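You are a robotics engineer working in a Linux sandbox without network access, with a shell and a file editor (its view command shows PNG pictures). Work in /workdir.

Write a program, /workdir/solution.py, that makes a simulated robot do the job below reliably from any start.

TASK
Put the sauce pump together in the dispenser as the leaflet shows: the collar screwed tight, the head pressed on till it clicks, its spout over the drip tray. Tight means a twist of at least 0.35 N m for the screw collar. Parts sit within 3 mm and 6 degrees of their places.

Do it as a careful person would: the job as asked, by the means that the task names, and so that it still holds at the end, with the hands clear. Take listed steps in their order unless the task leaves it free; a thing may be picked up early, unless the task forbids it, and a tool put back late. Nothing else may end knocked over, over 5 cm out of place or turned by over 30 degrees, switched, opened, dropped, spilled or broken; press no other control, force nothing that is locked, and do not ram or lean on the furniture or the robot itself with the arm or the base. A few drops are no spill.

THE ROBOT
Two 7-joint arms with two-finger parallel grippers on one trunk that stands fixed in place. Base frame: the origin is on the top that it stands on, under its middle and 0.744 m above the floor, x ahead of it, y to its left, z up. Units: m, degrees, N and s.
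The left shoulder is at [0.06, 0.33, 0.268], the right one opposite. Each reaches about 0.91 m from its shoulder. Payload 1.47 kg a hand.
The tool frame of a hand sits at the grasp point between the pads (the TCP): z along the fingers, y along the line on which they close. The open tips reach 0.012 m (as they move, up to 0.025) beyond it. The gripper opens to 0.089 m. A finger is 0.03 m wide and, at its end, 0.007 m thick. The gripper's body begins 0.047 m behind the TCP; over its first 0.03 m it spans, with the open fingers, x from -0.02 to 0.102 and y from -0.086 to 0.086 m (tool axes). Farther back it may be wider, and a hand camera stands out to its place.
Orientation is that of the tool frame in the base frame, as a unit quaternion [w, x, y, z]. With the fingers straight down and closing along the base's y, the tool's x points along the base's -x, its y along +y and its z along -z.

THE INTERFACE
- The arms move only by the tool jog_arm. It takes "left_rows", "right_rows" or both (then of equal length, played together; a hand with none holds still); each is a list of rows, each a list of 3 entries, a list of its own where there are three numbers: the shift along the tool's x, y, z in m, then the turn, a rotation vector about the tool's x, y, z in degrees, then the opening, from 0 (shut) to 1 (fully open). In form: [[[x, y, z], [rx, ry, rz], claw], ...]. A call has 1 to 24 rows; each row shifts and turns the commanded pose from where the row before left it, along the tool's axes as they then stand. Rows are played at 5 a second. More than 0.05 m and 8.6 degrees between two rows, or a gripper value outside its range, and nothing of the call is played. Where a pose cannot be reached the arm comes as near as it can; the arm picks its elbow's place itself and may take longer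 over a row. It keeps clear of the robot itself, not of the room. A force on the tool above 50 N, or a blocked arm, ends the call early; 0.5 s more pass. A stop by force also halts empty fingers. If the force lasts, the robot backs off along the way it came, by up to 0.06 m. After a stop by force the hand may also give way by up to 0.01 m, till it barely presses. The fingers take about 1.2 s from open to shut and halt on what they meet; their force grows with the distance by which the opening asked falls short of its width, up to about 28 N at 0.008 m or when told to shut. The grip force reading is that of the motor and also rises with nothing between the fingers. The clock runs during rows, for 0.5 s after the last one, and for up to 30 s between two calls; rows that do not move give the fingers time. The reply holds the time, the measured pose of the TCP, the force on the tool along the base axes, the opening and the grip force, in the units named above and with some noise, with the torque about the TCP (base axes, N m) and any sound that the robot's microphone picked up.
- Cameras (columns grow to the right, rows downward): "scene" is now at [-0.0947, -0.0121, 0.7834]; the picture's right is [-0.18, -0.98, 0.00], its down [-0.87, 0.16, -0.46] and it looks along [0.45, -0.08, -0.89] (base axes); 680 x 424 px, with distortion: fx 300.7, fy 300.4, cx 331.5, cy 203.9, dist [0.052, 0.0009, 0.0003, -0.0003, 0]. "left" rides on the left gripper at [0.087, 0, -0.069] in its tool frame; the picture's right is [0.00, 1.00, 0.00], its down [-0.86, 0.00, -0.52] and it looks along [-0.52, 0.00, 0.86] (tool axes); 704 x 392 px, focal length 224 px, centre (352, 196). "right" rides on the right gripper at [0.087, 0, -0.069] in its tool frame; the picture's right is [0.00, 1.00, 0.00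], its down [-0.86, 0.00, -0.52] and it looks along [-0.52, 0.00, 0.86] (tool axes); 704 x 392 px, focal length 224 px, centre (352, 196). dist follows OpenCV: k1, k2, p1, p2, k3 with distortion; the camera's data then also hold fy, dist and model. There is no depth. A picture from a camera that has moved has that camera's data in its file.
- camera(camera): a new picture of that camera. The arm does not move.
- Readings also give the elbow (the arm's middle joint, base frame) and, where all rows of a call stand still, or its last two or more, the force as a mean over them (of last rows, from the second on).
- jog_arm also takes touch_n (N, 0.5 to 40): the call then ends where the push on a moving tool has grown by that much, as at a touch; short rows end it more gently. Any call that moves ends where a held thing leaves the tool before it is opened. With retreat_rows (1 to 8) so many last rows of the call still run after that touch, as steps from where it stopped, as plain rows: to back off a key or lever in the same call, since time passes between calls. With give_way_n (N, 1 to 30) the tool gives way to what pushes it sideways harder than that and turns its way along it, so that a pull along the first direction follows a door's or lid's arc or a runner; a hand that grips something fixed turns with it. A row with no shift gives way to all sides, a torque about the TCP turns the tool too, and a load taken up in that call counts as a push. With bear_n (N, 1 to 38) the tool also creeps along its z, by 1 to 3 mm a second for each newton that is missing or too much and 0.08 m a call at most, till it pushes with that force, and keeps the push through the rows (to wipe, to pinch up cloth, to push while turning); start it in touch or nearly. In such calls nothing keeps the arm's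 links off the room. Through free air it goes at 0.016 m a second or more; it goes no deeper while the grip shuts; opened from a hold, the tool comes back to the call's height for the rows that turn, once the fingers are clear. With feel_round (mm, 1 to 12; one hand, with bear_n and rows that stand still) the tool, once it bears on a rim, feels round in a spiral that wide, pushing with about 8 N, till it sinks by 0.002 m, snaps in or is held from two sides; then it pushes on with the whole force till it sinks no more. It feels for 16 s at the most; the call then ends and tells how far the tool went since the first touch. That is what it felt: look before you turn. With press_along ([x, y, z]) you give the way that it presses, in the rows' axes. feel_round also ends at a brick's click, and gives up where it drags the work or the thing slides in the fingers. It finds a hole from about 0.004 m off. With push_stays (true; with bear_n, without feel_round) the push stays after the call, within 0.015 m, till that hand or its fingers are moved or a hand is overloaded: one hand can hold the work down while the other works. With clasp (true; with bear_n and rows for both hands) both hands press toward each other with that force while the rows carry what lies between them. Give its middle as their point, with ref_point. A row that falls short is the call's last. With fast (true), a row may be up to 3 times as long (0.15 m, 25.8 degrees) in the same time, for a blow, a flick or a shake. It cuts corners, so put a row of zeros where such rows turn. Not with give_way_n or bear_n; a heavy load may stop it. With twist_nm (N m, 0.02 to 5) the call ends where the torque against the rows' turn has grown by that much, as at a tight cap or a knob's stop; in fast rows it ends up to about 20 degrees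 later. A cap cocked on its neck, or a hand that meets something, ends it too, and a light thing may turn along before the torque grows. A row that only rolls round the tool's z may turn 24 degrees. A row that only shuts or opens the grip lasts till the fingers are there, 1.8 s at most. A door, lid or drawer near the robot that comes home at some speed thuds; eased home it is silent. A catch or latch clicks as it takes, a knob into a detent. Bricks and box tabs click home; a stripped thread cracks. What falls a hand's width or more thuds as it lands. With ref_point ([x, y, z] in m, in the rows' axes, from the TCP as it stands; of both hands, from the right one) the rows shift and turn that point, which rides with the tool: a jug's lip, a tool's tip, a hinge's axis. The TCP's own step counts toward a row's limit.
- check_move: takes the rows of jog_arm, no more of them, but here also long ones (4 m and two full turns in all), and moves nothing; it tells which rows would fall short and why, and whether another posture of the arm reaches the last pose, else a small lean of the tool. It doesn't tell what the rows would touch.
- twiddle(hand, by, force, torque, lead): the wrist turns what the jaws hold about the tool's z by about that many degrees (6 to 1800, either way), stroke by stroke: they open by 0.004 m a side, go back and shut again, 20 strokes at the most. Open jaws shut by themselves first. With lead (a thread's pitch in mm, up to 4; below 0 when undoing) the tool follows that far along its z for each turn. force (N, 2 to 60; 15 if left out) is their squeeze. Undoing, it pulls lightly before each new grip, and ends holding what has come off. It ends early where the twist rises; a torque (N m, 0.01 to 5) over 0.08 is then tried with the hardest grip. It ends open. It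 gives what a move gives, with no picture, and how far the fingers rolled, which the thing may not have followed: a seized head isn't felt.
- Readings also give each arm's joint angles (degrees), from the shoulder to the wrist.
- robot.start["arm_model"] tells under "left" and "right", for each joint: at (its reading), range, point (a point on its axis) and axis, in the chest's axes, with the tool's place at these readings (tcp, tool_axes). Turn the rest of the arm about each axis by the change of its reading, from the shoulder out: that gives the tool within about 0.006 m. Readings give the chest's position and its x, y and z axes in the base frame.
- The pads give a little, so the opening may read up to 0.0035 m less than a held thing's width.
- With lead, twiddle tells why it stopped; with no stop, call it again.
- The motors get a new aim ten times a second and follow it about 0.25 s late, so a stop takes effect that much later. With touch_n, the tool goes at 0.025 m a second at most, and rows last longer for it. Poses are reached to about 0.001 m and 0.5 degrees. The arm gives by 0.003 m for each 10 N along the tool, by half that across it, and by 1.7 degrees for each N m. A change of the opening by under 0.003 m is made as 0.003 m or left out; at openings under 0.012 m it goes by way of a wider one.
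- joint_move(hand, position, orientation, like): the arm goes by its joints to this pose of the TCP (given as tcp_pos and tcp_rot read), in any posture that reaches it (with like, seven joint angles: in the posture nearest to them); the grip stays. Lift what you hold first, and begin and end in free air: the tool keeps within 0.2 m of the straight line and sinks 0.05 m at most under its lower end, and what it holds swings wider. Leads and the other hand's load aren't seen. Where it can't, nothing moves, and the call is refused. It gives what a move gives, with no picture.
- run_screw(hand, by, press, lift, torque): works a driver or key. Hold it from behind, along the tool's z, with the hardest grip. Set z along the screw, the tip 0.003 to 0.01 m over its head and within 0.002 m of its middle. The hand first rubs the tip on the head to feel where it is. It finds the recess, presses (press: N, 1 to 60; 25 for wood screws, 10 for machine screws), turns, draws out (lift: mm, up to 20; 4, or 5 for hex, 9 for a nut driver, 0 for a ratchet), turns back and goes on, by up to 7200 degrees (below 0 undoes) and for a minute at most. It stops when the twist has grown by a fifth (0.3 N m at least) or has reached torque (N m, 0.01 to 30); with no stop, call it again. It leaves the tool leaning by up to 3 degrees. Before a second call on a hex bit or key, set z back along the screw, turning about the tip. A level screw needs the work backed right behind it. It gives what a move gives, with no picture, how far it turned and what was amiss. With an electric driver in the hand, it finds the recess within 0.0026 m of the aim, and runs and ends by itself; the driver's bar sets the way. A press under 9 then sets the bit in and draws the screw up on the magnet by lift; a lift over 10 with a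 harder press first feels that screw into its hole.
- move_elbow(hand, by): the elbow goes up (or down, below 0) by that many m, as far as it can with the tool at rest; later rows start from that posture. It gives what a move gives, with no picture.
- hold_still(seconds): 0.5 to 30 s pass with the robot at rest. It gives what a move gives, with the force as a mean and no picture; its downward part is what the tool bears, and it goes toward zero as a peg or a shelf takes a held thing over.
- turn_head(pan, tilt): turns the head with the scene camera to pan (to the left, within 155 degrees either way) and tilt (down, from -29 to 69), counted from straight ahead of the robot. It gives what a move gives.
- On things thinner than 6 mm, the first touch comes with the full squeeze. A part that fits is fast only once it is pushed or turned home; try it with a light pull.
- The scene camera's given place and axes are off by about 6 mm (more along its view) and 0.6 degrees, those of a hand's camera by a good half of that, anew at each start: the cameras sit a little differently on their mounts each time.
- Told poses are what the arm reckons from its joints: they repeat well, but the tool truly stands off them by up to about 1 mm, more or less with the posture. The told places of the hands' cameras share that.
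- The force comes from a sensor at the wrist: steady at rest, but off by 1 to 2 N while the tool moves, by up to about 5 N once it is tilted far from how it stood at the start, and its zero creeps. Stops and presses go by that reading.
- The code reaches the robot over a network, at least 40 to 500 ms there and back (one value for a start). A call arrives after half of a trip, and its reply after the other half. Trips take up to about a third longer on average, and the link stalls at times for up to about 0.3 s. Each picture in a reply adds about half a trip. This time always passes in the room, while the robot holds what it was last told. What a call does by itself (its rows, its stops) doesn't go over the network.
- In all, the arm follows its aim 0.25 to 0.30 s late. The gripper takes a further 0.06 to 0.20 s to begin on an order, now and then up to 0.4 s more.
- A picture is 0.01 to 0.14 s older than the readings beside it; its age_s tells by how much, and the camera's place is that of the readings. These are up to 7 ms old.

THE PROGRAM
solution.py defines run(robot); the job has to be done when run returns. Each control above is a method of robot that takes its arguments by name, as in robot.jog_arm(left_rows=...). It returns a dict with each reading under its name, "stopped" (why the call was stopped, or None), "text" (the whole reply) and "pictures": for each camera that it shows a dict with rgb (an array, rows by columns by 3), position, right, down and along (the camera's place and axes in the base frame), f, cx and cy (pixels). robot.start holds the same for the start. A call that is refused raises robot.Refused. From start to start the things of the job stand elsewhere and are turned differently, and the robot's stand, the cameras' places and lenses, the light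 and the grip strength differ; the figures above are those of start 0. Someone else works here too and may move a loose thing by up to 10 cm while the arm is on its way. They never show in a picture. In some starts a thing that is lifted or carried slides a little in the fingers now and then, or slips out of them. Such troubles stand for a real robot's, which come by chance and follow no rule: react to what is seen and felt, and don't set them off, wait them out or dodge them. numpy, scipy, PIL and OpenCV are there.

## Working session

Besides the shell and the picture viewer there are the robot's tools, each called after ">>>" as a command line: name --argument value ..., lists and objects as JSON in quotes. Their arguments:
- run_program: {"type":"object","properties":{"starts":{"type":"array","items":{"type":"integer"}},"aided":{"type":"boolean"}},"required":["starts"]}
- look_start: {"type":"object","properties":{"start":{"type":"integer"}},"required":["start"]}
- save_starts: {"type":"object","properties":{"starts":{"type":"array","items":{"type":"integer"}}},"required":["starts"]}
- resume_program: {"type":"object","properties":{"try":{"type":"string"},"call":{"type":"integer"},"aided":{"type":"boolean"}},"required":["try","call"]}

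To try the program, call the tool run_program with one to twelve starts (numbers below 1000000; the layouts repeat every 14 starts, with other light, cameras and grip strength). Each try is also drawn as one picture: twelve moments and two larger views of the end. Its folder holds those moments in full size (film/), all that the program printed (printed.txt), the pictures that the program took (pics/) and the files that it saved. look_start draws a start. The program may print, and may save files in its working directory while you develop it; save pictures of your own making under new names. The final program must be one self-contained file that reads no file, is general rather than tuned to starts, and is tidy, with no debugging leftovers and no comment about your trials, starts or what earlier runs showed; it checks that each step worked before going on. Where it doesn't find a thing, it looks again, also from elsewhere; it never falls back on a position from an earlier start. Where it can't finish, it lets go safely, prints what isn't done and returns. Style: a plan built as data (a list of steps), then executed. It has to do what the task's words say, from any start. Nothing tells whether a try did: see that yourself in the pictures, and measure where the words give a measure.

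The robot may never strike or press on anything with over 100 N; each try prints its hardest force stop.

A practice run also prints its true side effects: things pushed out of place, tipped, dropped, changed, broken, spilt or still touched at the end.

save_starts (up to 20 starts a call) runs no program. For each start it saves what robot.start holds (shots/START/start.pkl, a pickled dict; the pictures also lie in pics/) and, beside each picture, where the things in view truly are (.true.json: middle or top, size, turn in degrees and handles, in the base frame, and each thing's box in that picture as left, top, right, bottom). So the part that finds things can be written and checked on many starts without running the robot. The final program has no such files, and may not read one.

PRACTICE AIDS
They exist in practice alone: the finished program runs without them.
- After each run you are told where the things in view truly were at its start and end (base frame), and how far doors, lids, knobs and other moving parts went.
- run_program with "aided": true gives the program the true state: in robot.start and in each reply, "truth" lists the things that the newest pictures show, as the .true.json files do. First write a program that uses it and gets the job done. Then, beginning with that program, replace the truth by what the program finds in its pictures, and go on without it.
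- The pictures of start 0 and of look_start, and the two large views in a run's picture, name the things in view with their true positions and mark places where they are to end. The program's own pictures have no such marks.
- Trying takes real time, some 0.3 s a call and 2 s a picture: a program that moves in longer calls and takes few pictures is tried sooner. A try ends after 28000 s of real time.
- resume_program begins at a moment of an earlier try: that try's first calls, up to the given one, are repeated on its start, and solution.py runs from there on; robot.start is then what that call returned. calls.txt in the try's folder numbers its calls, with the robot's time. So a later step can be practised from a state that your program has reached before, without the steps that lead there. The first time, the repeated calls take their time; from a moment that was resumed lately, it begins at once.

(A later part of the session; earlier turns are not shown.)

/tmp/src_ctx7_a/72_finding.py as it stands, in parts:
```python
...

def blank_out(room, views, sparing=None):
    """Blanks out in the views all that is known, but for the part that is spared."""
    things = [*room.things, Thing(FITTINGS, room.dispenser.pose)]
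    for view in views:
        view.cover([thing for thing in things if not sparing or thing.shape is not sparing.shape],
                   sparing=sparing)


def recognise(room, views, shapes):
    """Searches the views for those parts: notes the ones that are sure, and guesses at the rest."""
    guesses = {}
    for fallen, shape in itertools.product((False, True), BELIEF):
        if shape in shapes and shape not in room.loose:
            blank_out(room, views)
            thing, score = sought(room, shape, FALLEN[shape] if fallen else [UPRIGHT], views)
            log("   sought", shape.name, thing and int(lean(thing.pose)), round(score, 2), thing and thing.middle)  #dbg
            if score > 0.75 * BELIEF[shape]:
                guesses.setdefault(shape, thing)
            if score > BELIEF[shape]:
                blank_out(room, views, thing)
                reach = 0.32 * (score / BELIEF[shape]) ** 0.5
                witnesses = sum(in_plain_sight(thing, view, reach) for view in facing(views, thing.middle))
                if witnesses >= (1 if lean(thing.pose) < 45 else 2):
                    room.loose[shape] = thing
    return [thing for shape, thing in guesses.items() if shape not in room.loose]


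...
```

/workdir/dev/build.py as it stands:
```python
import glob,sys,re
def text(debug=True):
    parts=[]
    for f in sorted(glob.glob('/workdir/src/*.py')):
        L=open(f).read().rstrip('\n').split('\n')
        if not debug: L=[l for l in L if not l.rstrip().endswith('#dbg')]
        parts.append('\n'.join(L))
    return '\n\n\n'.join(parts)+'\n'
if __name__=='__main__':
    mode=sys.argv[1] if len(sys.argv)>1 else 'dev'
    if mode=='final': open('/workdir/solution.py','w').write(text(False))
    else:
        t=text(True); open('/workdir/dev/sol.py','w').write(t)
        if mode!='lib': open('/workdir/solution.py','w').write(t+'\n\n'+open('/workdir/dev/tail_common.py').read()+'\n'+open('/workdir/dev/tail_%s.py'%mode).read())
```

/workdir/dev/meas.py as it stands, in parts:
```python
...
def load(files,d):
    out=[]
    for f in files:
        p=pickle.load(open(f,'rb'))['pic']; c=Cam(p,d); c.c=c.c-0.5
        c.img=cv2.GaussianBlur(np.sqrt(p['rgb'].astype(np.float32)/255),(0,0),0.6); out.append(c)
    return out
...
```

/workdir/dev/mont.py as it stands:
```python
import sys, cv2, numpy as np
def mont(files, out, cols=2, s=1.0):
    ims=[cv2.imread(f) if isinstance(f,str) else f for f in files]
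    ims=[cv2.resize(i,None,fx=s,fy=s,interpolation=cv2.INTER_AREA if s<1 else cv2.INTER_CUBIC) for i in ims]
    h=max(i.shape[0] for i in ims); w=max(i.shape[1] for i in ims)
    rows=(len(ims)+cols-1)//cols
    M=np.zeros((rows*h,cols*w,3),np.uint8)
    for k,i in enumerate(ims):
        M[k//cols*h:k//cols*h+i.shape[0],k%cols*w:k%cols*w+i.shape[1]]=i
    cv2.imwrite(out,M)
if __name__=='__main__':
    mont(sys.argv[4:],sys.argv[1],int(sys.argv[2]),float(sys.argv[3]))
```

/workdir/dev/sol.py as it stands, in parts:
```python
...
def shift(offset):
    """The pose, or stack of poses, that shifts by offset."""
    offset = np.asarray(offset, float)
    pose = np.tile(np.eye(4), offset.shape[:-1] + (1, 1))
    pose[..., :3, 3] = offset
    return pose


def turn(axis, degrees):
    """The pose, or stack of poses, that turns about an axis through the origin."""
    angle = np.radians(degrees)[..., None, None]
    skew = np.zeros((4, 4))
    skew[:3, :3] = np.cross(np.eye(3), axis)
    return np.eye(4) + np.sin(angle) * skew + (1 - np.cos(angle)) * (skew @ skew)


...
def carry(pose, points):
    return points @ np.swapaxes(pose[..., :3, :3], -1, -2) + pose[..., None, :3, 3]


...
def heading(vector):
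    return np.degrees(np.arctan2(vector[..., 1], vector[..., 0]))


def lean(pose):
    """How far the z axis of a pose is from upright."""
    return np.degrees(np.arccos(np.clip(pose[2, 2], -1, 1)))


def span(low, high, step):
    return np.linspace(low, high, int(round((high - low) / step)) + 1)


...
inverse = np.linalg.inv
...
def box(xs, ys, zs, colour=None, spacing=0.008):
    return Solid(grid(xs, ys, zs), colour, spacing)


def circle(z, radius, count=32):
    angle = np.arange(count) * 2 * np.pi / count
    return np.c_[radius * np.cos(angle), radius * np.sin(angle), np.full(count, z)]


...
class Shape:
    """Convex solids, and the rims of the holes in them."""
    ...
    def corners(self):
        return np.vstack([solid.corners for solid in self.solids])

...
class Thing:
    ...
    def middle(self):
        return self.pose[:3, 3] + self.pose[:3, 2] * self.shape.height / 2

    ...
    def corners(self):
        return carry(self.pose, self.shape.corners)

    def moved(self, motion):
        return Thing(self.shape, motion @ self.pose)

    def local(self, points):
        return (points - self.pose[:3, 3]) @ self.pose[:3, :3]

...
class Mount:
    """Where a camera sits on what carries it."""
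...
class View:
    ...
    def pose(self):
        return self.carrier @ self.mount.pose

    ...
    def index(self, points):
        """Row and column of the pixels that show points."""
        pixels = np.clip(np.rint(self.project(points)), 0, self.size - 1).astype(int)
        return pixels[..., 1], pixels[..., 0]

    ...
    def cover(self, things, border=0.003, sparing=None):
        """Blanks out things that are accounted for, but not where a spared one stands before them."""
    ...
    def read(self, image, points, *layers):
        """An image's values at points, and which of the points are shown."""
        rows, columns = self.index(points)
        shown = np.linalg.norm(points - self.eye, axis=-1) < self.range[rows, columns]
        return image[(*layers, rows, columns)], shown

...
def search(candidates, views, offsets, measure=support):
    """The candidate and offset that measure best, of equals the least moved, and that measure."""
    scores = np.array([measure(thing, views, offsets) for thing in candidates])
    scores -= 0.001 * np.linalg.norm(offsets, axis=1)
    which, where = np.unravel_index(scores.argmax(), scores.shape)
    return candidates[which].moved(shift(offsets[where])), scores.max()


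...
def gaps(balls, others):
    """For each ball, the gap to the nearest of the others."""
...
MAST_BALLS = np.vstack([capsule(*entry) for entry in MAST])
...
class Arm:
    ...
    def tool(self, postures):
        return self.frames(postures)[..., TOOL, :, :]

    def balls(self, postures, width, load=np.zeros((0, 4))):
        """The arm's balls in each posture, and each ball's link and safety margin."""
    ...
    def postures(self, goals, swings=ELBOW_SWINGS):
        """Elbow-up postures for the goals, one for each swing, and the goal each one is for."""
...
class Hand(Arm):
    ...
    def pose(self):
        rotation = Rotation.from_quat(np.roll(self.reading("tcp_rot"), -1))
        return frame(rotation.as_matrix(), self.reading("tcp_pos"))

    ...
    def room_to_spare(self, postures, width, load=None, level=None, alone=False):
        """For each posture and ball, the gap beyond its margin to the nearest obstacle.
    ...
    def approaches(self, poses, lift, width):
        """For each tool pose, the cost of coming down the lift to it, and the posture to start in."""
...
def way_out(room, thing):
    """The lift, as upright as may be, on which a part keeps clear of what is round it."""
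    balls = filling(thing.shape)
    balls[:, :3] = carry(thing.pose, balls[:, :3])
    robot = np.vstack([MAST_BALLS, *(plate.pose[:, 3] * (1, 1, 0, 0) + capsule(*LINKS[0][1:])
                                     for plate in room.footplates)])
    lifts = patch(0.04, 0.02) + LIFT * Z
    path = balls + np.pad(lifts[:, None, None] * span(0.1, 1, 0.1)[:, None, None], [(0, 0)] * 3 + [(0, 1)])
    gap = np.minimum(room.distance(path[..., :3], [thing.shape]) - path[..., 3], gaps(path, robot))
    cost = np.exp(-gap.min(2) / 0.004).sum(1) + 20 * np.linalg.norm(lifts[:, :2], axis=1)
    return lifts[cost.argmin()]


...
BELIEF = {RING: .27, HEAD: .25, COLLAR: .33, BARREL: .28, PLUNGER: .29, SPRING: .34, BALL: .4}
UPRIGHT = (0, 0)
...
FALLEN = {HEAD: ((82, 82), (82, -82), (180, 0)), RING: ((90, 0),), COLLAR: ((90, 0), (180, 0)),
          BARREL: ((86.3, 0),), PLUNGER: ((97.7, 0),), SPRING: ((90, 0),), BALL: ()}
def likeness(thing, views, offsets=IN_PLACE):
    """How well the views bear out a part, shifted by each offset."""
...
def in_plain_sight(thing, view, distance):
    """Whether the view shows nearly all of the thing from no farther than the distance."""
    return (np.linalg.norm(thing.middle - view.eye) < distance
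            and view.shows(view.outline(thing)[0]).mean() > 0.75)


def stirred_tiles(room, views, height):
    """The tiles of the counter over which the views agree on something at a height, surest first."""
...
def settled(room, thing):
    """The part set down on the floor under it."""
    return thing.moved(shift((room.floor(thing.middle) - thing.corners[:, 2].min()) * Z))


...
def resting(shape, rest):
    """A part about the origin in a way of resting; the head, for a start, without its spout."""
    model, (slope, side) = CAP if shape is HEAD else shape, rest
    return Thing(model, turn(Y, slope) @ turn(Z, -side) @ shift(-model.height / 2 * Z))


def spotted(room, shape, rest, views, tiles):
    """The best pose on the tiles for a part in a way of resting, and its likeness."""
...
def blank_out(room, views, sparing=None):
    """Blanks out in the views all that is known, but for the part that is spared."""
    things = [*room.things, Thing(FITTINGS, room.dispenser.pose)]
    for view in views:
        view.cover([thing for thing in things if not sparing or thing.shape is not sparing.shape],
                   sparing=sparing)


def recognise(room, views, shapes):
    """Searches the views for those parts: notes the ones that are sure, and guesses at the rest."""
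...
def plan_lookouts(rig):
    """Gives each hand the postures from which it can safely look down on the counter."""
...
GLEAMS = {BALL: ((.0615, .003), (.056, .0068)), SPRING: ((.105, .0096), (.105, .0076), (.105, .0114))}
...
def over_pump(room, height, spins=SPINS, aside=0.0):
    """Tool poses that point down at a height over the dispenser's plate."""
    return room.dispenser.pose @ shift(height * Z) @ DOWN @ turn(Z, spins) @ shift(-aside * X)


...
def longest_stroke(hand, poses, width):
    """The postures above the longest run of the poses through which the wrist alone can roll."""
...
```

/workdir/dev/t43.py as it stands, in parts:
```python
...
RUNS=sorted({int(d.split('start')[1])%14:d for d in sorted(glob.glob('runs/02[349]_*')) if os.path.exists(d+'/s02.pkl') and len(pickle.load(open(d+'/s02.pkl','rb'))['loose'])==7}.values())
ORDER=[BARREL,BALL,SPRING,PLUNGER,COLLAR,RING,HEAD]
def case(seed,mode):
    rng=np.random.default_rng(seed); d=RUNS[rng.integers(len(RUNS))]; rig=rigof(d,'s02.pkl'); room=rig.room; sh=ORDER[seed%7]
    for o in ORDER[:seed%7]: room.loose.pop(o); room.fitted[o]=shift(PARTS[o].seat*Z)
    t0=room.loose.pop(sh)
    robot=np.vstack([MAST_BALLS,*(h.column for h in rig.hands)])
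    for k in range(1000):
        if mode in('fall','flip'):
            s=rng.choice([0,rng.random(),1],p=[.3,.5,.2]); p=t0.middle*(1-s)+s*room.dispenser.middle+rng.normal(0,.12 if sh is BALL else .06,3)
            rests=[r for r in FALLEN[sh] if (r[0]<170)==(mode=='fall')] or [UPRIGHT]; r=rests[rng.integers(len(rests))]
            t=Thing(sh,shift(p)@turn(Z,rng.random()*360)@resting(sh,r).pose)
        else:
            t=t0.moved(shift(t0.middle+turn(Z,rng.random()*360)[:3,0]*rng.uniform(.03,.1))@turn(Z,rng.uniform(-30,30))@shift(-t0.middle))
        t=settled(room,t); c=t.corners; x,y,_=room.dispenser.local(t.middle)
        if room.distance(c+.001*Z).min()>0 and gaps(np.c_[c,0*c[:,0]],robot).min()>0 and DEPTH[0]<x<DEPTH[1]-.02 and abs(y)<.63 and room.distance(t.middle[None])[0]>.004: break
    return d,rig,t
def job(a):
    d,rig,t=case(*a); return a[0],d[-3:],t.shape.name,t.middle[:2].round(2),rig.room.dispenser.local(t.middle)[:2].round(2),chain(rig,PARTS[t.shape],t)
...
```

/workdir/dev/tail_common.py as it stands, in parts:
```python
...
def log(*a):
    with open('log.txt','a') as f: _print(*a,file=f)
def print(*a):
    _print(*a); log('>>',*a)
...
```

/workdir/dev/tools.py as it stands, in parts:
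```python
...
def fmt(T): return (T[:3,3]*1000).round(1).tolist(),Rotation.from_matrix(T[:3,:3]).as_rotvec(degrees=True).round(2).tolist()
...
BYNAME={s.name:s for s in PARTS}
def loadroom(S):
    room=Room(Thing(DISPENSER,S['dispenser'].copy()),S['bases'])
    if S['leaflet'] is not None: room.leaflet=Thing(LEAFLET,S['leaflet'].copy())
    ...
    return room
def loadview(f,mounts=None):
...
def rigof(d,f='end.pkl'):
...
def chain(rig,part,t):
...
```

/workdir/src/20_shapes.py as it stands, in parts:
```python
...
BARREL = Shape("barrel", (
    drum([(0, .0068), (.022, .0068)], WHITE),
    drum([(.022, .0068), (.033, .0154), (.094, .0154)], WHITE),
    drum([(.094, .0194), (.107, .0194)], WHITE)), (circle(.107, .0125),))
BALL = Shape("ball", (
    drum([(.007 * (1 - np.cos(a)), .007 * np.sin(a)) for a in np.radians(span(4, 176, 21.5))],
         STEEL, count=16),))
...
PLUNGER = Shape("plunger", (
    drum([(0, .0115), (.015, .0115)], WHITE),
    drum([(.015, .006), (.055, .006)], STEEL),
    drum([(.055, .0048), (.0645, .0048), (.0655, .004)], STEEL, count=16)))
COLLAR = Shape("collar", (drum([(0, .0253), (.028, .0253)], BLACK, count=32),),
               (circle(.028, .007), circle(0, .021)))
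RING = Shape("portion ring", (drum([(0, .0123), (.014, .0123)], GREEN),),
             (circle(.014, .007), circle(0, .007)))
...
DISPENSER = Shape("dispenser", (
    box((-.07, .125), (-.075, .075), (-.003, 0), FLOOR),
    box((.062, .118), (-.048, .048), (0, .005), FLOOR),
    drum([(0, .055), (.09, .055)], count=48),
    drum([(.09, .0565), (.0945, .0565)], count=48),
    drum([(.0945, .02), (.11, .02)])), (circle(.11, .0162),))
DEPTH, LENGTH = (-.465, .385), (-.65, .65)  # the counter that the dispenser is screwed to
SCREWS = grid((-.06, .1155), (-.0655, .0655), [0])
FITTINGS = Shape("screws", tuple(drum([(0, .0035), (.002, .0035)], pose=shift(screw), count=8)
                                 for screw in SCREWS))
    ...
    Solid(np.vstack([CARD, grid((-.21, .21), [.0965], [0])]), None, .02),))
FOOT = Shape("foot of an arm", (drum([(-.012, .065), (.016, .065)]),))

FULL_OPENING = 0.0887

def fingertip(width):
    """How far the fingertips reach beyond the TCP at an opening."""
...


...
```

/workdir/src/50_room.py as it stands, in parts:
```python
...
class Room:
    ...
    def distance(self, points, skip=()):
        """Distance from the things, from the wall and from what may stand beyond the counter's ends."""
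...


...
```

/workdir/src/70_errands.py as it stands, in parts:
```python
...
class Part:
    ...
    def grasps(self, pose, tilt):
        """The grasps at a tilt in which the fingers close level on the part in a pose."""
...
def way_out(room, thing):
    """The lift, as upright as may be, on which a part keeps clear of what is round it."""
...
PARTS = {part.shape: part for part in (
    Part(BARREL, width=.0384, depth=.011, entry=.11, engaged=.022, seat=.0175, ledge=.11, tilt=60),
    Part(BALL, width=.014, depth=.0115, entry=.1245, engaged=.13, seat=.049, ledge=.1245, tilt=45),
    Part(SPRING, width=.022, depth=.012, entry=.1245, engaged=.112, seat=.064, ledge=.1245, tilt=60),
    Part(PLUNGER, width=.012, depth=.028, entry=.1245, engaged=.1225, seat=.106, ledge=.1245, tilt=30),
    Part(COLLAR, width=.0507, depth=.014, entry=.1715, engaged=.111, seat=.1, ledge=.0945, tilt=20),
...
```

```bash
cd /workdir && sed -i 's/room.footplates/room.feet/' dev/*.py && cat > dev/t54.py <<'E'
# false scores near the arm feet and the mast
from tools import *
import random
from multiprocessing import Pool
cv2.setNumThreads(1)
def job(f):
    v=loadview(f); d=os.path.dirname(f); out=[]
    if v.D['tag']!='survey': return []
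    S=pickle.load(open(d+'/s02.pkl','rb')); v=loadview(f,{k:Mount(m) for k,m in S['mounts'].items()}); room=loadroom(S)
    if len(room.loose)<7: return []
    blank_out(room,[v])
    for sh in PARTS:
        for sl in (UPRIGHT,*FALLEN[sh]):
            tiles = stirred_tiles(room, [v], np.ptp(resting(sh, sl).corners[:, 2]) - 0.003)
            tiles=[t for t in tiles if min(abs(t-f_.pose[:3,3])[:2].max() for f_ in room.feet)<.1]
            t,s=spotted(room,sh,sl,[v],tiles[:12])
            if t and in_plain_sight(t,v,.42): out.append((f,sh.name,sl[0],s/BELIEF[sh]))
    return out
if __name__=='__main__':
    F=[]
    for d in sorted(glob.glob('runs/02[49]*')+glob.glob('runs/034*')):
        if d.endswith('181') or not os.path.exists(d+'/s02.pkl'): continue
        F+=sorted(glob.glob(d+'/v???.pkl'))[:12]
    R=sum(Pool(2).map(job,F,1),[]); K={}
    for f,n,k,s in R: K.setdefault((n,k),[]).append((round(float(s),2),f[5:]))
    for k,x in sorted(K.items()): print(k,len(x),sorted(x)[-2:])
    V=[loadview('runs/034_start182/v%03d.pkl'%k) for k in (43,44,47)]; room=loadroom(V[0].D['state'])
    sol.log=print; print(recognise(room,V,{RING}),room.loose.keys())
    rig=rigof('runs/034_start182','v047.pkl'); print(chain(rig,PARTS[RING],room.loose[RING]))
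E
time python dev/t54.py | cut -c1-200
```

```text
('ball', 0) 51 [(0.82, '029_start151/v000.pkl'), (0.86, '029_start153/v000.pkl')]
('barrel', 0) 59 [(0.63, '034_start178/v000.pkl'), (0.65, '029_start153/v000.pkl')]
('barrel', 86.3) 37 [(0.8, '034_start176/v010.pkl'), (0.85, '029_start162/v009.pkl')]
('collar', 0) 28 [(0.55, '024_start142/v003.pkl'), (0.56, '029_start160/v010.pkl')]
('collar', 90) 28 [(1.31, '034_start182/v005.pkl'), (1.36, '034_start180/v010.pkl')]
('collar', 180) 19 [(0.61, '034_start180/v007.pkl'), (0.63, '029_start153/v008.pkl')]
('head', 0) 3 [(0.03, '029_start151/v000.pkl'), (0.08, '029_start160/v010.pkl')]
('head', 82) 13 [(0.42, '024_start141/v006.pkl'), (0.44, '024_start141/v004.pkl')]
('head', 180) 4 [(0.05, '029_start160/v010.pkl'), (0.12, '024_start141/v006.pkl')]
('plunger', 0) 42 [(0.72, '034_start183/v006.pkl'), (0.91, '034_start182/v005.pkl')]
('plunger', 97.7) 38 [(0.98, '029_start153/v008.pkl'), (1.0, '029_start153/v010.pkl')]
('portion ring', 0) 3 [(0.02, '029_start160/v004.pkl'), (0.16, '024_start141/v006.pkl')]
('portion ring', 90) 5 [(0.07, '034_start183/v006.pkl'), (0.45, '024_start141/v006.pkl')]
('spring', 0) 34 [(0.5, '029_start151/v000.pkl'), (0.64, '034_start180/v000.pkl')]
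('spring', 90) 43 [(0.77, '034_start177/v005.pkl'), (0.78, '034_start183/v006.pkl')]
   sought portion ring 0 0.15 [ 0.1055 -0.2615  0.0018]
   sought portion ring 90 0.26 [ 0.113  -0.2586  0.0073]
[Thing(shape=Shape(name='portion ring', solids=(<sol.Solid object at 0x7f70fbdd7c50>,), rims=(array([[ 0.007 ,  0.    ,  0.014 ],
       [ 0.0069,  0.0014,  0.014 ],
       [ 0.0065,  0.0027,  0.014 ],
       [ 0.0058,  0.0039,  0.014 ],
       [ 0.0049,  0.0049,  0.014 ],
       [ 0.0039,  0.0058,  0.014 ],
       [ 0.0027,  0.0065,  0.014 ],
       [ 0.0014,  0.0069,  0.014 ],
       [ 0.    ,  0.007 ,  0.014 ],
       [-0.0014,  0.0069,  0.014 ],
       [-0.0027,  0.0065,  0.014 ],
       [-0.0039,  0.0058,  0.014 ],
       [-0.0049,  0.0049,  0.014 ],
       [-0.0058,  0.0039,  0.014 ],
       [-0.0065,  0.0027,  0.014 ],
       [-0.0069,  0.0014,  0.014 ],
       [-0.007 ,  0.    ,  0.014 ],
       [-0.0069, -0.0014,  0.014 ],
       [-0.0065, -0.0027,  0.014 ],
       [-0.0058, -0.0039,  0.014 ],
       [-0.0049, -0.0049,  0.014 ],
       [-0.0039, -0.0058,  0.014 ],
       [-0.0027, -0.0065,  0.014 ],
       [-0.0014, -0.0069,  0.014 ],
       [-0.    , -0.007 ,  0.014 ],
       [ 0.0014, -0.0069,  0.014 ],
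       [ 0.0027, -0.0065,  0.014 ],
       [ 0.0039, -0.0058,  0.014 ],
       [ 0.0049, -0.0049,  0.014 ],
       [ 0.0058, -0.0039,  0.014 ],
       [ 0.0065, -0.0027,  0.014 ],
       [ 0.0069, -0.0014,  0.014 ]]), array([[ 0.007 ,  0.    ,  0.    ],
       [ 0.0069,  0.0014,  0.    ],
       [ 0.0065,  0.0027,  0.    ],
       [ 0.0058,  0.0039,  0.    ],
       [ 0.0049,  0.0049,  0.    ],
       [ 0.0039,  0.0058,  0.    ],
       [ 0.0027,  0.0065,  0.    ],
       [ 0.0014,  0.0069,  0.    ],
       [ 0.    ,  0.007 ,  0.    ],
       [-0.0014,  0.0069,  0.    ],
       [-0.0027,  0.0065,  0.    ],
       [-0.0039,  0.0058,  0.    ],
       [-0.0049,  0.0049,  0.    ],
       [-0.0058,  0.0039,  0.    ],
       [-0.0065,  0.0027,  0.    ],
       [-0.0069,  0.0014,  0.    ],
       [-0.007 ,  0.    ,  0.    ],
       [-0.0069, -0.0014,  0.    ],
       [-0.0065, -0.0027,  0.    ],
       [-0.0058, -0.0039,  0.    ],
       [-0.0049, -0.0049,  0.    ],
       [-0.0039, -0.0058,  0.    ],
       [-0.0027, -0.0065,  0.    ],
       [-0.0014, -0.0069,  0.    ],
       [-0.    , -0.007 ,  0.    ],
       [ 0.0014, -0.0069,  0.    ],
       [ 0.0027, -0.0065,  0.    ],
       [ 0.0039, -0.0058,  0.    ],
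       [ 0.0049, -0.0049,  0.    ],
       [ 0.0058, -0.0039,  0.    ],
       [ 0.0065, -0.0027,  0.    ],
       [ 0.0069, -0.0014,  0.    ]]))), pose=array([[-0.    , -0.9227,  0.3855,  0.1103],
       [-0.    ,  0.3855,  0.9227, -0.265 ],
       [-1.    ,  0.    , -0.    ,  0.0073],
       [ 0.    ,  0.    ,  0.    ,  1.    ]]))] dict_keys([Shape(name='head', solids=(<sol.Solid object at 0x7f70fc62ae40>, <sol.Solid object at 0x7f70fc62af30>, <sol.Solid object at 0x7f70fbe135b0>, Traceback (most recent call last):
  File "/workdir/dev/t54.py", line 29, in <module>
    rig=rigof('runs/034_start182','v047.pkl'); print(chain(rig,PARTS[RING],room.loose[RING]))
                                                                           ~~~~~~~~~~^^^^^^
KeyError: Shape(name='portion ring', solids=(<sol.Solid object at 0x7f70fbdd7c50>,), rims=(array([[ 0.007 ,  0.    ,  0.014 ],
       [ 0.0069,  0.0014,  0.014 ],
       [ 0.0065,  0.0027,  0.014 ],
       [ 0.0058,  0.0039,  0.014 ],
       [ 0.0049,  0.0049,  0.014 ],
       [ 0.0039,  0.0058,  0.014 ],
       [ 0.0027,  0.0065,  0.014 ],
       [ 0.0014,  0.0069,  0.014 ],
       [ 0.    ,  0.007 ,  0.014 ],
       [-0.0014,  0.0069,  0.014 ],
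       [-0.0027,  0.0065,  0.014 ],
       [-0.0039,  0.0058,  0.014 ],
       [-0.0049,  0.0049,  0.014 ],
       [-0.0058,  0.0039,  0.014 ],
       [-0.0065,  0.0027,  0.014 ],
       [-0.0069,  0.0014,  0.014 ],
       [-0.007 ,  0.    ,  0.014 ],
       [-0.0069, -0.0014,  0.014 ],
       [-0.0065, -0.0027,  0.014 ],
       [-0.0058, -0.0039,  0.014 ],
       [-0.0049, -0.0049,  0.014 ],
       [-0.0039, -0.0058,  0.014 ],
       [-0.0027, -0.0065,  0.014 ],
       [-0.0014, -0.0069,  0.014 ],
       [-0.    , -0.007 ,  0.014 ],
       [ 0.0014, -0.0069,  0.014 ],
       [ 0.0027, -0.0065,  0.014 ],
       [ 0.0039, -0.0058,  0.014 ],
       [ 0.0049, -0.0049,  0.014 ],
       [ 0.0058, -0.0039,  0.014 ],
       [ 0.0065, -0.0027,  0.014 ],
       [ 0.0069, -0.0014,  0.014 ]]), array([[ 0.007 ,  0.    ,  0.    ],
       [ 0.0069,  0.0014,  0.    ],
       [ 0.0065,  0.0027,  0.    ],
       [ 0.0058,  0.0039,  0.    ],
       [ 0.0049,  0.0049,  0.    ],
       [ 0.0039,  0.0058,  0.    ],
       [ 0.0027,  0.0065,  0.    ],
       [ 0.0014,  0.0069,  0.    ],
       [ 0.    ,  0.007 ,  0.    ],
       [-0.0014,  0.0069,  0.    ],
       [-0.0027,  0.0065,  0.    ],
       [-0.0039,  0.0058,  0.    ],
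       [-0.0049,  0.0049,  0.    ],
       [-0.0058,  0.0039,  0.    ],
       [-0.0065,  0.0027,  0.    ],
       [-0.0069,  0.0014,  0.    ],
       [-0.007 ,  0.    ,  0.    ],
       [-0.0069, -0.0014,  0.    ],
       [-0.0065, -0.0027,  0.    ],
       [-0.0058, -0.0039,  0.    ],
       [-0.0049, -0.0049,  0.    ],
       [-0.0039, -0.0058,  0.    ],
       [-0.0027, -0.0065,  0.    ],
       [-0.0014, -0.0069,  0.    ],
       [-0.    , -0.007 ,  0.    ],
       [ 0.0014, -0.0069,  0.    ],
       [ 0.0027, -0.0065,  0.    ],
       [ 0.0039, -0.0058,  0.    ],
       [ 0.0049, -0.0049,  0.    ],
       [ 0.0058, -0.0039,  0.    ],
       [ 0.0065, -0.0027,  0.    ],
       [ 0.0069, -0.0014,  0.    ]])))

real	3m35.152s
user	7m2.816s
sys	0m1.595s
```

```bash
cd /workdir && python - <<'E'
p='src/20_shapes.py'; s=open(p).read()
s=s.replace('''(.016, .065)]),))
''','''(.016, .065)]),))
FOOTPLATE = Shape("footplate", (box((-.072, .072), (-.072, .072), (-.008, 0)),))
''')
open(p,'w').write(s)
p='src/72_finding.py'; s=open(p).read()
a=s.index('def blank_out'); b=s.index('def recognise')
s=s[:a]+'''def blank_out(room, views, shape, sparing=None):
    """Blanks out in the views all that is known and could be taken for a part of that shape."""
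    things = [thing for thing in room.things if thing.shape is not shape]
    things.append(Thing(FITTINGS, room.dispenser.pose))
    if shape in (BARREL, PLUNGER, COLLAR):  # these are told by their edges alone
        things += [Thing(FOOTPLATE, foot.pose) for foot in room.feet]
    for view in views:
        view.cover(things, sparing=sparing)


'''+s[b:]
s=s.replace('''            blank_out(room, views)
''','''            blank_out(room, views, shape)
''').replace("blank_out(room, views, thing)","blank_out(room, views, shape, thing)")
open(p,'w').write(s)
E
grep -n blank_out src/*.py; echo 'Shape.__repr__=lambda s:s.name' >> dev/tools.py; cat > dev/t55.py <<'E'
from tools import *
V=[loadview('runs/034_start182/v%03d.pkl'%k) for k in (43,44,47)]; room=loadroom(V[0].D['state'])
sol.log=print; g=recognise(room,V,{RING}); t=room.loose.get(RING) or g[0]
rig=rigof('runs/034_start182','v047.pkl'); print(chain(rig,PARTS[RING],t)); print(chain(rig,PARTS[RING],V[0].truth[RING]))
E
python dev/t55.py
```

```text
src/72_finding.py:118:def blank_out(room, views, shape, sparing=None):
src/72_finding.py:133:            blank_out(room, views, shape)
src/72_finding.py:139:                blank_out(room, views, shape, thing)
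src/72_finding.py:150:        blank_out(room, views, shape, thing)
   sought portion ring 0 0.15 [ 0.1055 -0.2615  0.0018]
   sought portion ring 90 0.26 [ 0.113  -0.2586  0.0073]
['portion ring l c4.1 tilt60 lean0 7s', 'pump r c2.9 tilt0 lean0 0s']
['portion ring l c9.3 tilt90 lean90 7s', 'pump l c6.0 tilt45 lean0 1s']
```

```bash
cd /workdir && python - <<'E'
p='dev/t43.py'; s=open(p).read()
s=s.replace("if mode in('fall','flip'):","if mode in('fall','flip','roll'):").replace("(r[0]<170)==(mode=='fall')","(r[0]<170)==(mode!='flip')")
s=s.replace('''    return d,rig,t
''','''    if mode=='roll':
        way=turn(Z,rng.random()*360)[:3,0] if sh is BALL else np.cross(t.pose[:3,2],Z)*rng.choice([-1,1])
        for k in range(int(rng.exponential(.25)/.002)):
            u=settled(room,t.moved(shift(way*.002))); c=u.corners; x,y,_=room.dispenser.local(u.middle)
            if u.middle[2]>t.middle[2]+.001 or room.distance(c+.001*Z).min()<0 or gaps(np.c_[c,0*c[:,0]],robot).min()<0 or not(x<DEPTH[1]-.02 and abs(y)<.63): break
            t=u
    return d,rig,t
''')
open(p,'w').write(s)
E
time python dev/t43.py roll "[s for s in range(140) if s%7 in (1,2,4,5)]"
```

```text
33 160 portion ring [0.5  0.04] [-0.16 -0.09] ['NONE 5s']
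57 138 ball [ 0.21 -0.09] [-0.01 -0.17] ['NONE 16s']
106 150 ball [0.29 0.1 ] [-0.13 -0.15] ['spring r c2.2 tilt0 lean0 18s', 'NONE 17s']
124 160 portion ring [0.28 0.17] [0.06 0.02] ['NONE 10s']
ball 11111211011111101111
spring 12222111221111112123
collar 33223323332332233233
portion ring 21120113112122211012
real	4m10.083s
user	8m12.123s
sys	0m0.692s
```

```bash
cd /workdir && cat > dev/t56a.py <<'E'
from t43 import *
np.set_printoptions(precision=2)
for d in sorted(RUNS,key=lambda d:int(d.split('start')[1])%14):
    rig=rigof(d,'s02.pkl'); r=rig.room; L=lambda t:tuple(np.rint(r.dispenser.local(t.middle)[:2]*100).astype(int).tolist())
    H=lambda t:int(heading((inverse(r.dispenser.pose)@t.pose)[:3,0]))
    print(int(d.split('start')[1])%14,'leaf',L(r.leaflet),H(r.leaflet),'stand',L(r.stand),H(r.stand),*[L(r.loose[s]) for s in ORDER])
E
python dev/t56a.py
```

```text
0 leaf (-29, 4) 83 stand (4, -24) 90 (0, -38) (10, 2) (4, 13) (18, 25) (-4, 37) (15, 30) (2, 23)
1 leaf (-32, 7) 93 stand (3, -24) 90 (-8, -15) (7, -41) (13, -12) (-1, 19) (9, 14) (0, 35) (-16, 20)
2 leaf (-31, -6) 82 stand (4, -24) 90 (19, -18) (-4, -6) (-9, 8) (18, -8) (-1, 18) (7, 16) (0, 33)
3 leaf (-31, -6) 85 stand (3, -24) 90 (10, -12) (17, -17) (-11, 10) (-13, -2) (19, 4) (21, 17) (-7, 21)
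4 leaf (-22, -10) 95 stand (3, -24) 89 (11, -20) (-8, -12) (18, -5) (-3, 17) (25, 10) (9, 22) (18, 21)
5 leaf (-22, 7) 85 stand (4, -24) 89 (-13, -23) (12, -31) (-6, -13) (22, 16) (24, 4) (1, 15) (9, 26)
6 leaf (-27, -11) 110 stand (3, -24) 90 (-6, -26) (6, -41) (15, 6) (9, 20) (-9, 39) (15, -12) (15, 24)
7 leaf (-25, -8) 91 stand (3, -24) 89 (11, -42) (17, -10) (15, 2) (16, -1) (12, 20) (22, 5) (-7, 22)
8 leaf (-28, 9) 78 stand (12, -26) 106 (12, -36) (11, -11) (19, -4) (14, 26) (17, 20) (19, 7) (4, 22)
9 leaf (-27, -9) 83 stand (1, -23) 93 (3, -12) (11, -29) (-6, -24) (7, 43) (17, -12) (18, 7) (1, 19)
10 leaf (-27, 2) 100 stand (3, -24) 89 (19, 1) (4, -11) (-10, -21) (13, -12) (-1, 18) (13, 19) (0, 34)
11 leaf (-30, 5) 105 stand (3, -25) 89 (-6, -15) (11, 10) (-8, -27) (11, -18) (-8, 14) (5, 24) (6, 41)
12 leaf (-20, 0) 90 stand (3, -24) 90 (12, -26) (-3, -25) (20, -6) (13, 30) (-8, 29) (-5, 21) (1, 44)
13 leaf (-24, 8) 79 stand (3, -24) 90 (-7, -22) (-2, -17) (22, -15) (-3, 18) (15, 14) (22, -3) (4, 23)
```

```bash
cd /workdir && cat > dev/t56.py <<'E'
# Monte-Carlo: new layouts, is the whole job plannable?
from t43 import *
RIGS=[rigof(d,'s02.pkl') for d in RUNS]
def layout(seed):
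    rng=np.random.default_rng(seed)
    while True:
        d=RUNS[rng.integers(14)]; rig=rigof(d,'s02.pkl'); room=rig.room; P=room.dispenser.pose.copy()
        if rng.random()<.5: P=shift(P[:3,3]*(1,-1,1))@turn(Z,-heading(P[:3,0]))
        P=turn(Z,rng.normal(0,8))@shift(rng.normal(0,.04,3)*(1,1,0))@P; room.dispenser=Thing(DISPENSER,P)
        B=np.array([room.dispenser.local(h.base) for h in rig.hands])
        if (B[:,0]<-.35).any() or (B[:,0]>.335).any() or (abs(B[:,1])>.6).any(): continue
        robot=np.vstack([MAST_BALLS,*(h.column for h in rig.hands)]); room.loose={}; room.leaflet=room.stand=None
        def clear(t,m=.02):
            c=t.corners; return gaps(np.c_[c,0*c[:,0]],robot).min()>m and (t.distance(robot[:,:3])-robot[:,3]).min()>m/2
        if not clear(room.dispenser,0): continue
        def draw(get,sd):
            for k in range(200):
                o=RIGS[rng.integers(14)].room; t=get(o).moved(P@inverse(o.dispenser.pose))
                t=t.moved(shift(t.middle+rng.normal(0,sd,3)*(1,1,0))@turn(Z,rng.random()*360*(t.shape in PARTS))@shift(-t.middle))
                if t.shape in PARTS: t=settled(room,t)
                if clear(t,.02 if t.shape in PARTS else 0) and room.distance(t.corners+.001*Z).min()>0 and room.distance(t.middle[None])[0]>.004: return t
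        room.leaflet=draw(lambda o:o.leaflet,.01); room.stand=draw(lambda o:o.stand,.003)
        if not (room.leaflet and room.stand): continue
        for sh in ORDER: room.loose[sh]=draw(lambda o:o.loose[sh],.04)
        return rig
def job(seed):
    rig=layout(seed); room=rig.room; plan_lookouts(rig); out=[]; n=[len(h.lookouts) for h in rig.hands]
    pts=carry(room.dispenser.pose, np.vstack([SCREWS + 0.004 * Z, circle(0.113, 0.06, 8)]))
    near=[round(float(np.linalg.norm((h.tool(h.lookouts)@h.mount.pose)[:,:3,3]-room.dispenser.middle,axis=1).min()),2) if len(h.lookouts) else 9 for h in rig.hands]
    if min(n)<25 or max(near)>.3: out.append(('lookouts',n,near))
    for sh in ORDER:
        part=PARTS[sh]; t=room.loose[sh]; c=chain(rig,part,t)
        if not c[-1].startswith('pump'): out.append((sh.name,int(lean(t.pose)),t.middle[:2].round(2),room.dispenser.local(t.middle)[:2].round(2),c))
        room.loose.pop(sh); room.fitted[sh]=shift(part.seat*Z)
        poses=over_pump(room,0.175,aside=0.087) if sh in GLEAMS else over_pump(room,part.seat+sh.height+.06)
        if not any(np.isfinite(h.approaches(poses,.01*Z,.06)[0]).any() for h in rig.hands): out.append((sh.name,'no inspect'))
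        if sh is COLLAR:
            k=[len(longest_stroke(h,over_pump(room,part.seat+COLLAR.height-part.depth+fingertip(part.width)),part.opening)) for h in rig.hands]
            if max(k)<6: out.append(('stroke',k))
    return seed,fmt(room.dispenser.pose),out
if __name__=='__main__':
    n=0
    for r in Pool(2).imap(job,eval(sys.argv[1])):
        n+=bool(r[2])
        if r[2]: print(*r,flush=True)
    print('flagged',n)
E
time timeout 570 python dev/t56.py "range(50)"
```

```text
2 ([277.3, 270.5, -1.8], [0.0, 0.0, 132.7]) [('head', 0, array([-0.09, -0.  ]), array([0.05, 0.46]), ['NONE 8s'])]
15 ([515.0, -171.7, -3.2], [-0.0, 0.0, -108.56]) [('lookouts', [14, 379], [0.23, 0.22])]
25 ([198.2, 84.7, -1.4], [0.0, 0.0, 138.32]) [('head', 0, array([-0.09,  0.02]), array([0.18, 0.24]), ['NONE 9s'])]
29 ([567.6, -92.4, -3.2], [-0.0, 0.0, -98.43]) [('portion ring', 0, array([ 0.81, -0.03]), array([-0.09,  0.23]), ['NONE 7s'])]
31 ([231.7, 149.3, -1.4], [0.0, 0.0, 147.43]) [('ball', 0, array([0.29, 0.12]), array([-0.06, -0.01]), ['NONE 21s'])]
35 ([537.6, -117.2, -1.7], [-0.0, -0.0, -103.68]) [('collar', 0, array([ 0.93, -0.18]), array([-0.03,  0.4 ]), ['NONE 5s'])]
flagged 6
real	3m56.564s
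user	7m48.536s
sys	0m0.330s
```

```bash
cd /workdir && time timeout 570 python dev/t43.py move "range(350)"
```

```text
44 153 spring [ 0.   -0.06] [ 0.18 -0.2 ] ['NONE 11s']
139 149 head [ 0.07 -0.01] [0.02 0.23] ['NONE 9s']
254 145 spring [0.57 0.09] [-0.06 -0.04] ['NONE 17s']
281 150 ball [ 0.23 -0.06] [ 0.02 -0.07] ['NONE 22s']
330 150 ball [ 0.21 -0.07] [ 0.04 -0.06] ['NONE 25s']
345 145 spring [0.59 0.15] [ 0.   -0.07] ['NONE 20s']
barrel 11111111111111111111111111111111111111111111111111
ball 11111111111111111111111111111111111111110111111011
spring 12111101111111111111111111111111111101111111111110
plunger 11111111111111111111111111111111111112111111111111
collar 11111111111111111111111111111111111111111111111111
portion ring 11111111111111111111111111111111111111111111111111
head 11111112111111111110111111111111111111111111111111
real	3m0.875s
user	5m57.730s
sys	0m0.695s
```

```bash
cd /workdir && cat > dev/t57.py <<'E'
from t43 import *
mode,seed=sys.argv[1],int(sys.argv[2])
d,rig,t=case(seed,mode); room=rig.room; part=PARTS[t.shape]; room.loose[t.shape]=t
print(room.dispenser.local(t.middle),np.hypot(*room.dispenser.local(t.middle)[:2]),way_out(room,t),{k.name:room.dispenser.local(o.middle)[:2].round(2) for k,o in room.loose.items()})
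for tilt in (0,10,-10,20,-20,30,-30,45,-45):
  for h in rig.hands:
    G=part.grasps(t.pose,tilt)
    if len(G)==0: continue
    q,w=h.postures(t.pose@G)
    if len(q)==0: print(tilt,h.name,'no ik'); continue
    sp=h.room_to_spare(q,part.opening,alone=True); k=sp.min(1).argmax(); b,l,m=h.balls(q[k],part.opening); b=b[l>1][sp[k].argmin()]
    print(tilt,h.name,len(q),(sp[k].min()*1000).round(1),l[l>1][sp[k].argmin()],(carry(inverse(h.tool(q[k])),b[None,:3])[0]*1000).round(),b[3])
E
python dev/t57.py move 281;  python dev/t57.py move 345
```

```text
[ 0.0209 -0.0653  0.007 ] 0.06853247044631901 [-0.02  0.02  0.1 ] {'portion ring': array([0.13, 0.19]), 'collar': array([-0.01,  0.18]), 'plunger': array([ 0.13, -0.12]), 'spring': array([-0.1 , -0.21]), 'head': array([-0.  ,  0.34]), 'ball': array([ 0.02, -0.07])}
0 left 109 -17.0 7 [  0.  -0. -67.] 0.023
0 right 107 -17.0 7 [  0.   0. -67.] 0.023
10 left 103 -15.5 7 [  0.  30. -67.] 0.023
10 right 86 -15.5 7 [ -0.  30. -67.] 0.023
-10 left 111 -8.1 7 [  0.  -0. -92.] 0.031
-10 right 103 -8.1 7 [  0.  -0. -92.] 0.031
20 left 86 -13.2 7 [ 88.   4. -80.] 0.019
20 right 76 -13.2 7 [ 88.   4. -80.] 0.019
-20 left 104 -6.8 7 [-11. -18.  21.] 0.004
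-20 right 97 -6.8 7 [-11. -18.  21.] 0.004
30 left 93 -6.3 7 [11. 18. 21.] 0.004
30 right 82 -6.3 7 [11. 18. 21.] 0.004
-30 left 110 -6.3 7 [-11. -18.  21.] 0.004
-30 right 105 -6.3 7 [-11. -18.  21.] 0.004
45 left 90 -5.6 7 [ 11. -18.  21.] 0.004
45 right 64 -5.6 7 [ 11. -18.  21.] 0.004
-45 left 113 -7.6 6 [  -0.    0. -185.] 0.044
-45 right 95 -7.8 6 [   0.   -0. -185.] 0.044
[ 0.0044 -0.0711  0.021 ] 0.0712609687621797 [0.02 0.   0.1 ] {'portion ring': array([0.01, 0.15]), 'head': array([0.09, 0.26]), 'collar': array([0.24, 0.04]), 'plunger': array([0.22, 0.16]), 'spring': array([ 0.  , -0.07])}
0 left 105 -3.5 7 [-36.   0. -92.] 0.02
0 right 107 -3.5 7 [-36.  -0. -92.] 0.02
10 left 105 -0.3 7 [  0. -15. -67.] 0.023
10 right 65 -9.0 7 [-36.  -0. -92.] 0.02
-10 left 112 -0.3 7 [  0.  15. -67.] 0.023
-10 right 54 -10.2 7 [  0. -36. -34.] 0.014
20 left 105 -3.9 7 [ 11. -22.  20.] 0.004
20 right 65 -16.5 7 [  0. -22. -92.] 0.031
-20 left 115 -3.9 7 [-11.  22.  20.] 0.004
-20 right 58 -16.2 7 [ -0.  22. -92.] 0.031
30 left 96 -3.3 7 [ 11. -22.  20.] 0.004
30 right 58 -21.4 7 [  0. -30. -24.] 0.014
-30 left 109 -3.3 7 [-11.  22.  20.] 0.004
-30 right 53 -21.4 7 [ -0.  30. -24.] 0.014
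45 left 93 -1.3 7 [11. 22. 20.] 0.004
45 right 50 -15.4 7 [  6. -26.   0.] 0.007
-45 left 88 -1.3 7 [-11. -22.  20.] 0.004
-45 right 47 -15.4 7 [-6. 26.  0.] 0.007
```

```bash
cd /workdir && python - <<'E'
import glob,re,numpy as np
R=[]
for f in sorted(glob.glob('runs/0[123]*/log.txt')):
    if int(f[5:8])<19: continue
    L=open(f).read().split('\n'); slip=any('slipped' in l for l in L)
    for i,l in enumerate(L):
        m=re.search(r"in hand \('err', (\[.*?\]), 'lean ([\d.]+)/(\d+)', '(.*?)'",l)
        if m:
            e=eval(m[1]); name=re.search(r'hand (.*) t=',L[i-1]); R.append((round(np.linalg.norm(e),1),f[5:-8],name and name[1],e,m[2],m[3],m[4],slip))
print(len(R))
for r in sorted(R)[-14:]: print(*r)
print()
for r in sorted([r for r in R if r[2]!='ball' and int(r[5])<90],key=lambda r:int(r[5]))[-8:]: print(*r)
E
grep -l slipped runs/0[123]*/log.txt | wc -l; ls -d runs/0[23]*/ runs/019*/ | wc -l;  grep -h "lost at" runs/0[123]*/log.txt | cut -c1-50
```

```text
324
2.8 034_start184 barrel [-2.6, 0.1, -1.1] 0.1 2  False
2.9 023_start136 spring [-1.7, 0.4, 2.3] 0.4 1  False
2.9 024_start141 ball [-2.1, 0.3, 2.0] 0.1 2  False
3.0 033_start169 ball [0.1, -0.1, 3.0] 0.1 2  True
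3.0 034_start180 ball [-0.5, 0.7, 2.9] 0.2 0  False
3.1 029_start162 ball [-0.3, -0.5, 3.0] 0.2 0  True
3.4 029_start153 portion ring [-0.2, -0.5, 3.4] 0.7 1  False
4.2 034_start174 ball [-0.7, 0.1, 4.1] 0.4 1  True
4.3 024_start146 barrel [2.5, 0.1, -3.5] 0.3 2  False
4.7 024_start143 barrel [-2.3, 0.1, -4.1] 0.2 2  False
5.7 033_start152 portion ring [-0.9, -0.1, 5.6] 0.4 2  False
9.5 033_start152 plunger [-4.5, 0.8, -8.3] 0.2 1  False
9.8 034_start179 plunger [0.9, 0.2, -9.8] 0.3 1  False
10.4 029_start162 collar [-0.5, -0.4, -10.4] 0.2 0  True

1.9 034_start183 barrel [0.2, 0.7, 1.8] 0.4 1  False
1.5 034_start184 collar [0.8, -0.1, 1.3] 0.5 1  False
0.5 034_start187 head [0.4, -0.1, 0.3] 0.5 1 yaw 1 False
4.7 024_start143 barrel [-2.3, 0.1, -4.1] 0.2 2  False
4.3 024_start146 barrel [2.5, 0.1, -3.5] 0.3 2  False
1.6 024_start146 spring [0.7, 0.4, 1.4] 0.4 2  False
5.7 033_start152 portion ring [-0.9, -0.1, 5.6] 0.4 2  False
2.8 034_start184 barrel [-2.6, 0.1, -1.1] 0.1 2  False
8
64
   lost at [ 0.1307 -0.0036  0.1459] stopped in ro
   lost at [0.2289 0.1015 0.1133] stopped in row 4
   lost at [ 0.2504 -0.0923  0.1556] stopped (left
   lost at [ 0.5785 -0.081   0.1346] stopped in ro
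   lost at [ 0.2148 -0.1167  0.1089] stopped in ro
   lost at [ 0.2566 -0.1051  0.1445] stopped (left
   lost at [0.3839 0.1427 0.1357] stopped (right h
   lost at [0.1195 0.0972 0.124 ] stopped in row 4
   lost at [ 0.4418 -0.2769  0.1501] stopped (righ
   lost at [ 0.3116 -0.1261  0.2069] stopped (left
```

```bash
cd /workdir && cat > dev/t58.py <<'E'
# slide measurement in the hand
from tools import *
import re
from multiprocessing import Pool
cv2.setNumThreads(1)
def job(f):
    v=loadview(f); n,P=v.D['load']; t=Thing(BYNAME[n],v.carrier@P)
    if t.shape not in v.truth: return None
    true=(v.truth[t.shape].middle-t.middle)[2]*1000
    if abs(true)>30: return None
    offs=span(-.016,.004,.0005)[:,None]*Z; sc=likeness(t,[v],offs); k=sc.argmax()
    return f[5:],n,round(true,1),offs[k,2]*1000,round(sc[k],2),round(sc[abs(offs[:,2])<.0026].max(),2)
if __name__=='__main__':
    F=[]
    for f in sorted(glob.glob('runs/0[23]*/log.txt')):
        F+=[f[:-7]+'v%03d.pkl'%int(m) for m in re.findall(r'picture (\d+) \w+ hand .*\n   in hand',open(f).read())]
    R=[r for r in Pool(2).map(job,F) if r]
    for n in BYNAME:
        Q=np.array([r[2:] for r in R if r[1]==n]); e=Q[:,1]-Q[:,0]; print(n,len(Q),np.quantile(e,[0,.05,.5,.95,1]).round(1),np.quantile(Q[:,2],[0,.05,.5]).round(2))
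    for r in R:
        if abs(r[2])>3.5 or abs(r[3])>3.5: print(*r)
E
python dev/t58.py
```

```text
barrel 54 [-7.6 -2.  -0.4  0.5  1.2] [0.29 0.32 0.37]
ball 52 [-16.  -10.7  -5.   -0.2   0.8] [0.24 0.29 0.34]
spring 48 [-12.9 -11.3  -7.4  -0.    1.9] [0.28 0.32 0.4 ]
plunger 42 [-15.2 -12.4  -2.   -0.4   0.2] [0.11 0.12 0.16]
collar 39 [-2.5 -1.8 -1.1 -0.   1.3] [0.33 0.36 0.4 ]
portion ring 38 [-1.9 -1.9 -0.4  0.8  1.3] [0.26 0.27 0.34]
head 42 [-4.8 -2.1 -1.   0.4  1.8] [0.18 0.25 0.39]
022_start113/v022.pkl spring 0.6 -8.0 0.39 0.33
022_start114/v027.pkl spring 0.7 -4.500000000000001 0.38 0.37
022_start115/v017.pkl ball 1.1 -5.000000000000001 0.29 0.26
022_start118/v016.pkl ball 0.3 -5.000000000000001 0.28 0.25
023_start133/v015.pkl ball 0.7 -9.000000000000002 0.24 0.22
023_start133/v032.pkl plunger 1.7 -9.5 0.19 0.13
023_start135/v015.pkl ball -0.1 -5.5 0.33 0.25
023_start135/v020.pkl spring 0.7 -9.5 0.35 0.33
023_start136/v022.pkl spring 2.3 -8.5 0.4 0.36
023_start137/v025.pkl plunger 1.5 -9.000000000000002 0.14 0.12
023_start138/v029.pkl barrel -1.4 -9.000000000000002 0.39 0.36
023_start138/v039.pkl spring 0.6 -9.000000000000002 0.33 0.28
023_start139/v027.pkl ball 1.4 -5.000000000000001 0.37 0.28
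024_start140/v020.pkl spring 1.5 -6.999999999999999 0.42 0.4
024_start141/v020.pkl spring 0.9 -12.0 0.38 0.31
024_start142/v020.pkl ball 0.7 -6.0 0.29 0.26
024_start142/v025.pkl spring 0.3 -9.5 0.37 0.28
024_start143/v011.pkl barrel -4.1 -5.000000000000001 0.31 0.16
024_start143/v016.pkl ball 1.3 -5.000000000000001 0.34 0.31
024_start143/v021.pkl spring 1.8 -6.0 0.41 0.38
024_start143/v026.pkl plunger 1.5 -9.5 0.16 0.14
024_start143/v043.pkl head 0.3 -4.500000000000001 0.24 0.23
024_start144/v020.pkl spring 1.3 -9.5 0.44 0.35
024_start144/v025.pkl plunger 1.6 -10.0 0.13 0.12
024_start145/v016.pkl ball 0.6 -10.5 0.45 0.39
024_start145/v021.pkl spring 1.7 -6.999999999999999 0.37 0.34
024_start146/v019.pkl barrel -3.5 -6.0 0.37 0.29
024_start148/v017.pkl ball -0.8 -6.0 0.37 0.3
024_start148/v027.pkl plunger -1.2 -6.0 0.23 0.22
029_start147/v015.pkl ball 1.7 -4.500000000000001 0.33 0.27
029_start149/v015.pkl ball 0.5 -4.0 0.34 0.28
029_start149/v020.pkl spring 0.9 -11.0 0.43 0.41
029_start150/v020.pkl ball 1.3 -6.0 0.36 0.29
029_start150/v025.pkl spring 1.7 -9.5 0.43 0.37
029_start152/v030.pkl ball 1.4 -4.500000000000001 0.33 0.26
029_start156/v018.pkl ball 2.5 -12.5 0.33 0.25
029_start156/v023.pkl spring 2.1 -8.5 0.29 0.27
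029_start160/v019.pkl ball 1.2 -8.5 0.3 0.24
029_start160/v032.pkl plunger 0.9 -10.0 0.14 0.12
029_start162/v019.pkl ball 3.0 -4.500000000000001 0.34 0.31
029_start162/v024.pkl spring 0.2 -9.000000000000002 0.44 0.35
029_start162/v034.pkl collar -10.4 -12.0 0.42 0.15
030_start152/v028.pkl ball 1.8 -4.0 0.41 0.38
030_start152/v033.pkl spring 1.3 -10.0 0.42 0.35
030_start152/v049.pkl plunger 1.9 -10.5 0.14 0.13
030_start169/v024.pkl spring 0.7 -6.500000000000001 0.46 0.4
030_start169/v042.pkl plunger 0.6 -10.0 0.17 0.14
030_start171/v021.pkl ball 2.1 -4.500000000000001 0.35 0.27
030_start171/v042.pkl plunger 0.9 -9.5 0.16 0.15
030_start172/v023.pkl spring 1.2 -9.5 0.4 0.38
030_start172/v039.pkl plunger 1.2 -14.0 0.12 0.11
033_start152/v025.pkl spring 1.4 -4.0 0.36 0.33
033_start152/v030.pkl plunger -9.3 -12.5 0.3 0.15
033_start152/v052.pkl portion ring 4.4 2.4999999999999987 0.34 0.34
033_start154/v025.pkl spring 1.0 -6.500000000000001 0.47 0.41
033_start169/v015.pkl ball 3.0 -13.000000000000002 0.3 0.2
033_start169/v020.pkl spring 0.2 -7.5 0.43 0.39
033_start171/v032.pkl plunger 0.9 -8.0 0.13 0.11
033_start173/v017.pkl ball 0.6 -5.000000000000001 0.44 0.42
033_start173/v022.pkl spring 1.0 -10.0 0.43 0.39
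034_start174/v016.pkl ball 4.2 -0.5000000000000004 0.26 0.26
034_start174/v033.pkl plunger 1.6 -9.5 0.14 0.13
034_start176/v024.pkl spring 0.7 -6.0 0.44 0.41
034_start177/v019.pkl spring 1.5 -6.999999999999999 0.45 0.38
034_start178/v014.pkl ball 1.2 -4.0 0.38 0.31
034_start179/v021.pkl spring 0.8 -4.500000000000001 0.4 0.39
034_start179/v026.pkl plunger -9.8 -10.5 0.22 0.11
034_start180/v020.pkl ball 2.9 -7.5 0.3 0.24
034_start180/v025.pkl spring 0.6 -9.5 0.38 0.35
034_start181/v026.pkl ball 1.2 -6.0 0.31 0.28
034_start181/v031.pkl spring 1.0 -8.5 0.35 0.34
034_start181/v036.pkl plunger 1.7 -9.5 0.18 0.12
034_start182/v026.pkl plunger 0.2 -13.5 0.12 0.12
034_start183/v020.pkl spring 0.8 -7.5 0.44 0.4
034_start183/v025.pkl plunger 1.2 -9.5 0.14 0.13
034_start184/v024.pkl spring 1.5 -6.0 0.35 0.33
034_start187/v015.pkl ball 1.4 -6.999999999999999 0.44 0.3
034_start187/v020.pkl spring 0.7 -5.000000000000001 0.44 0.42
```

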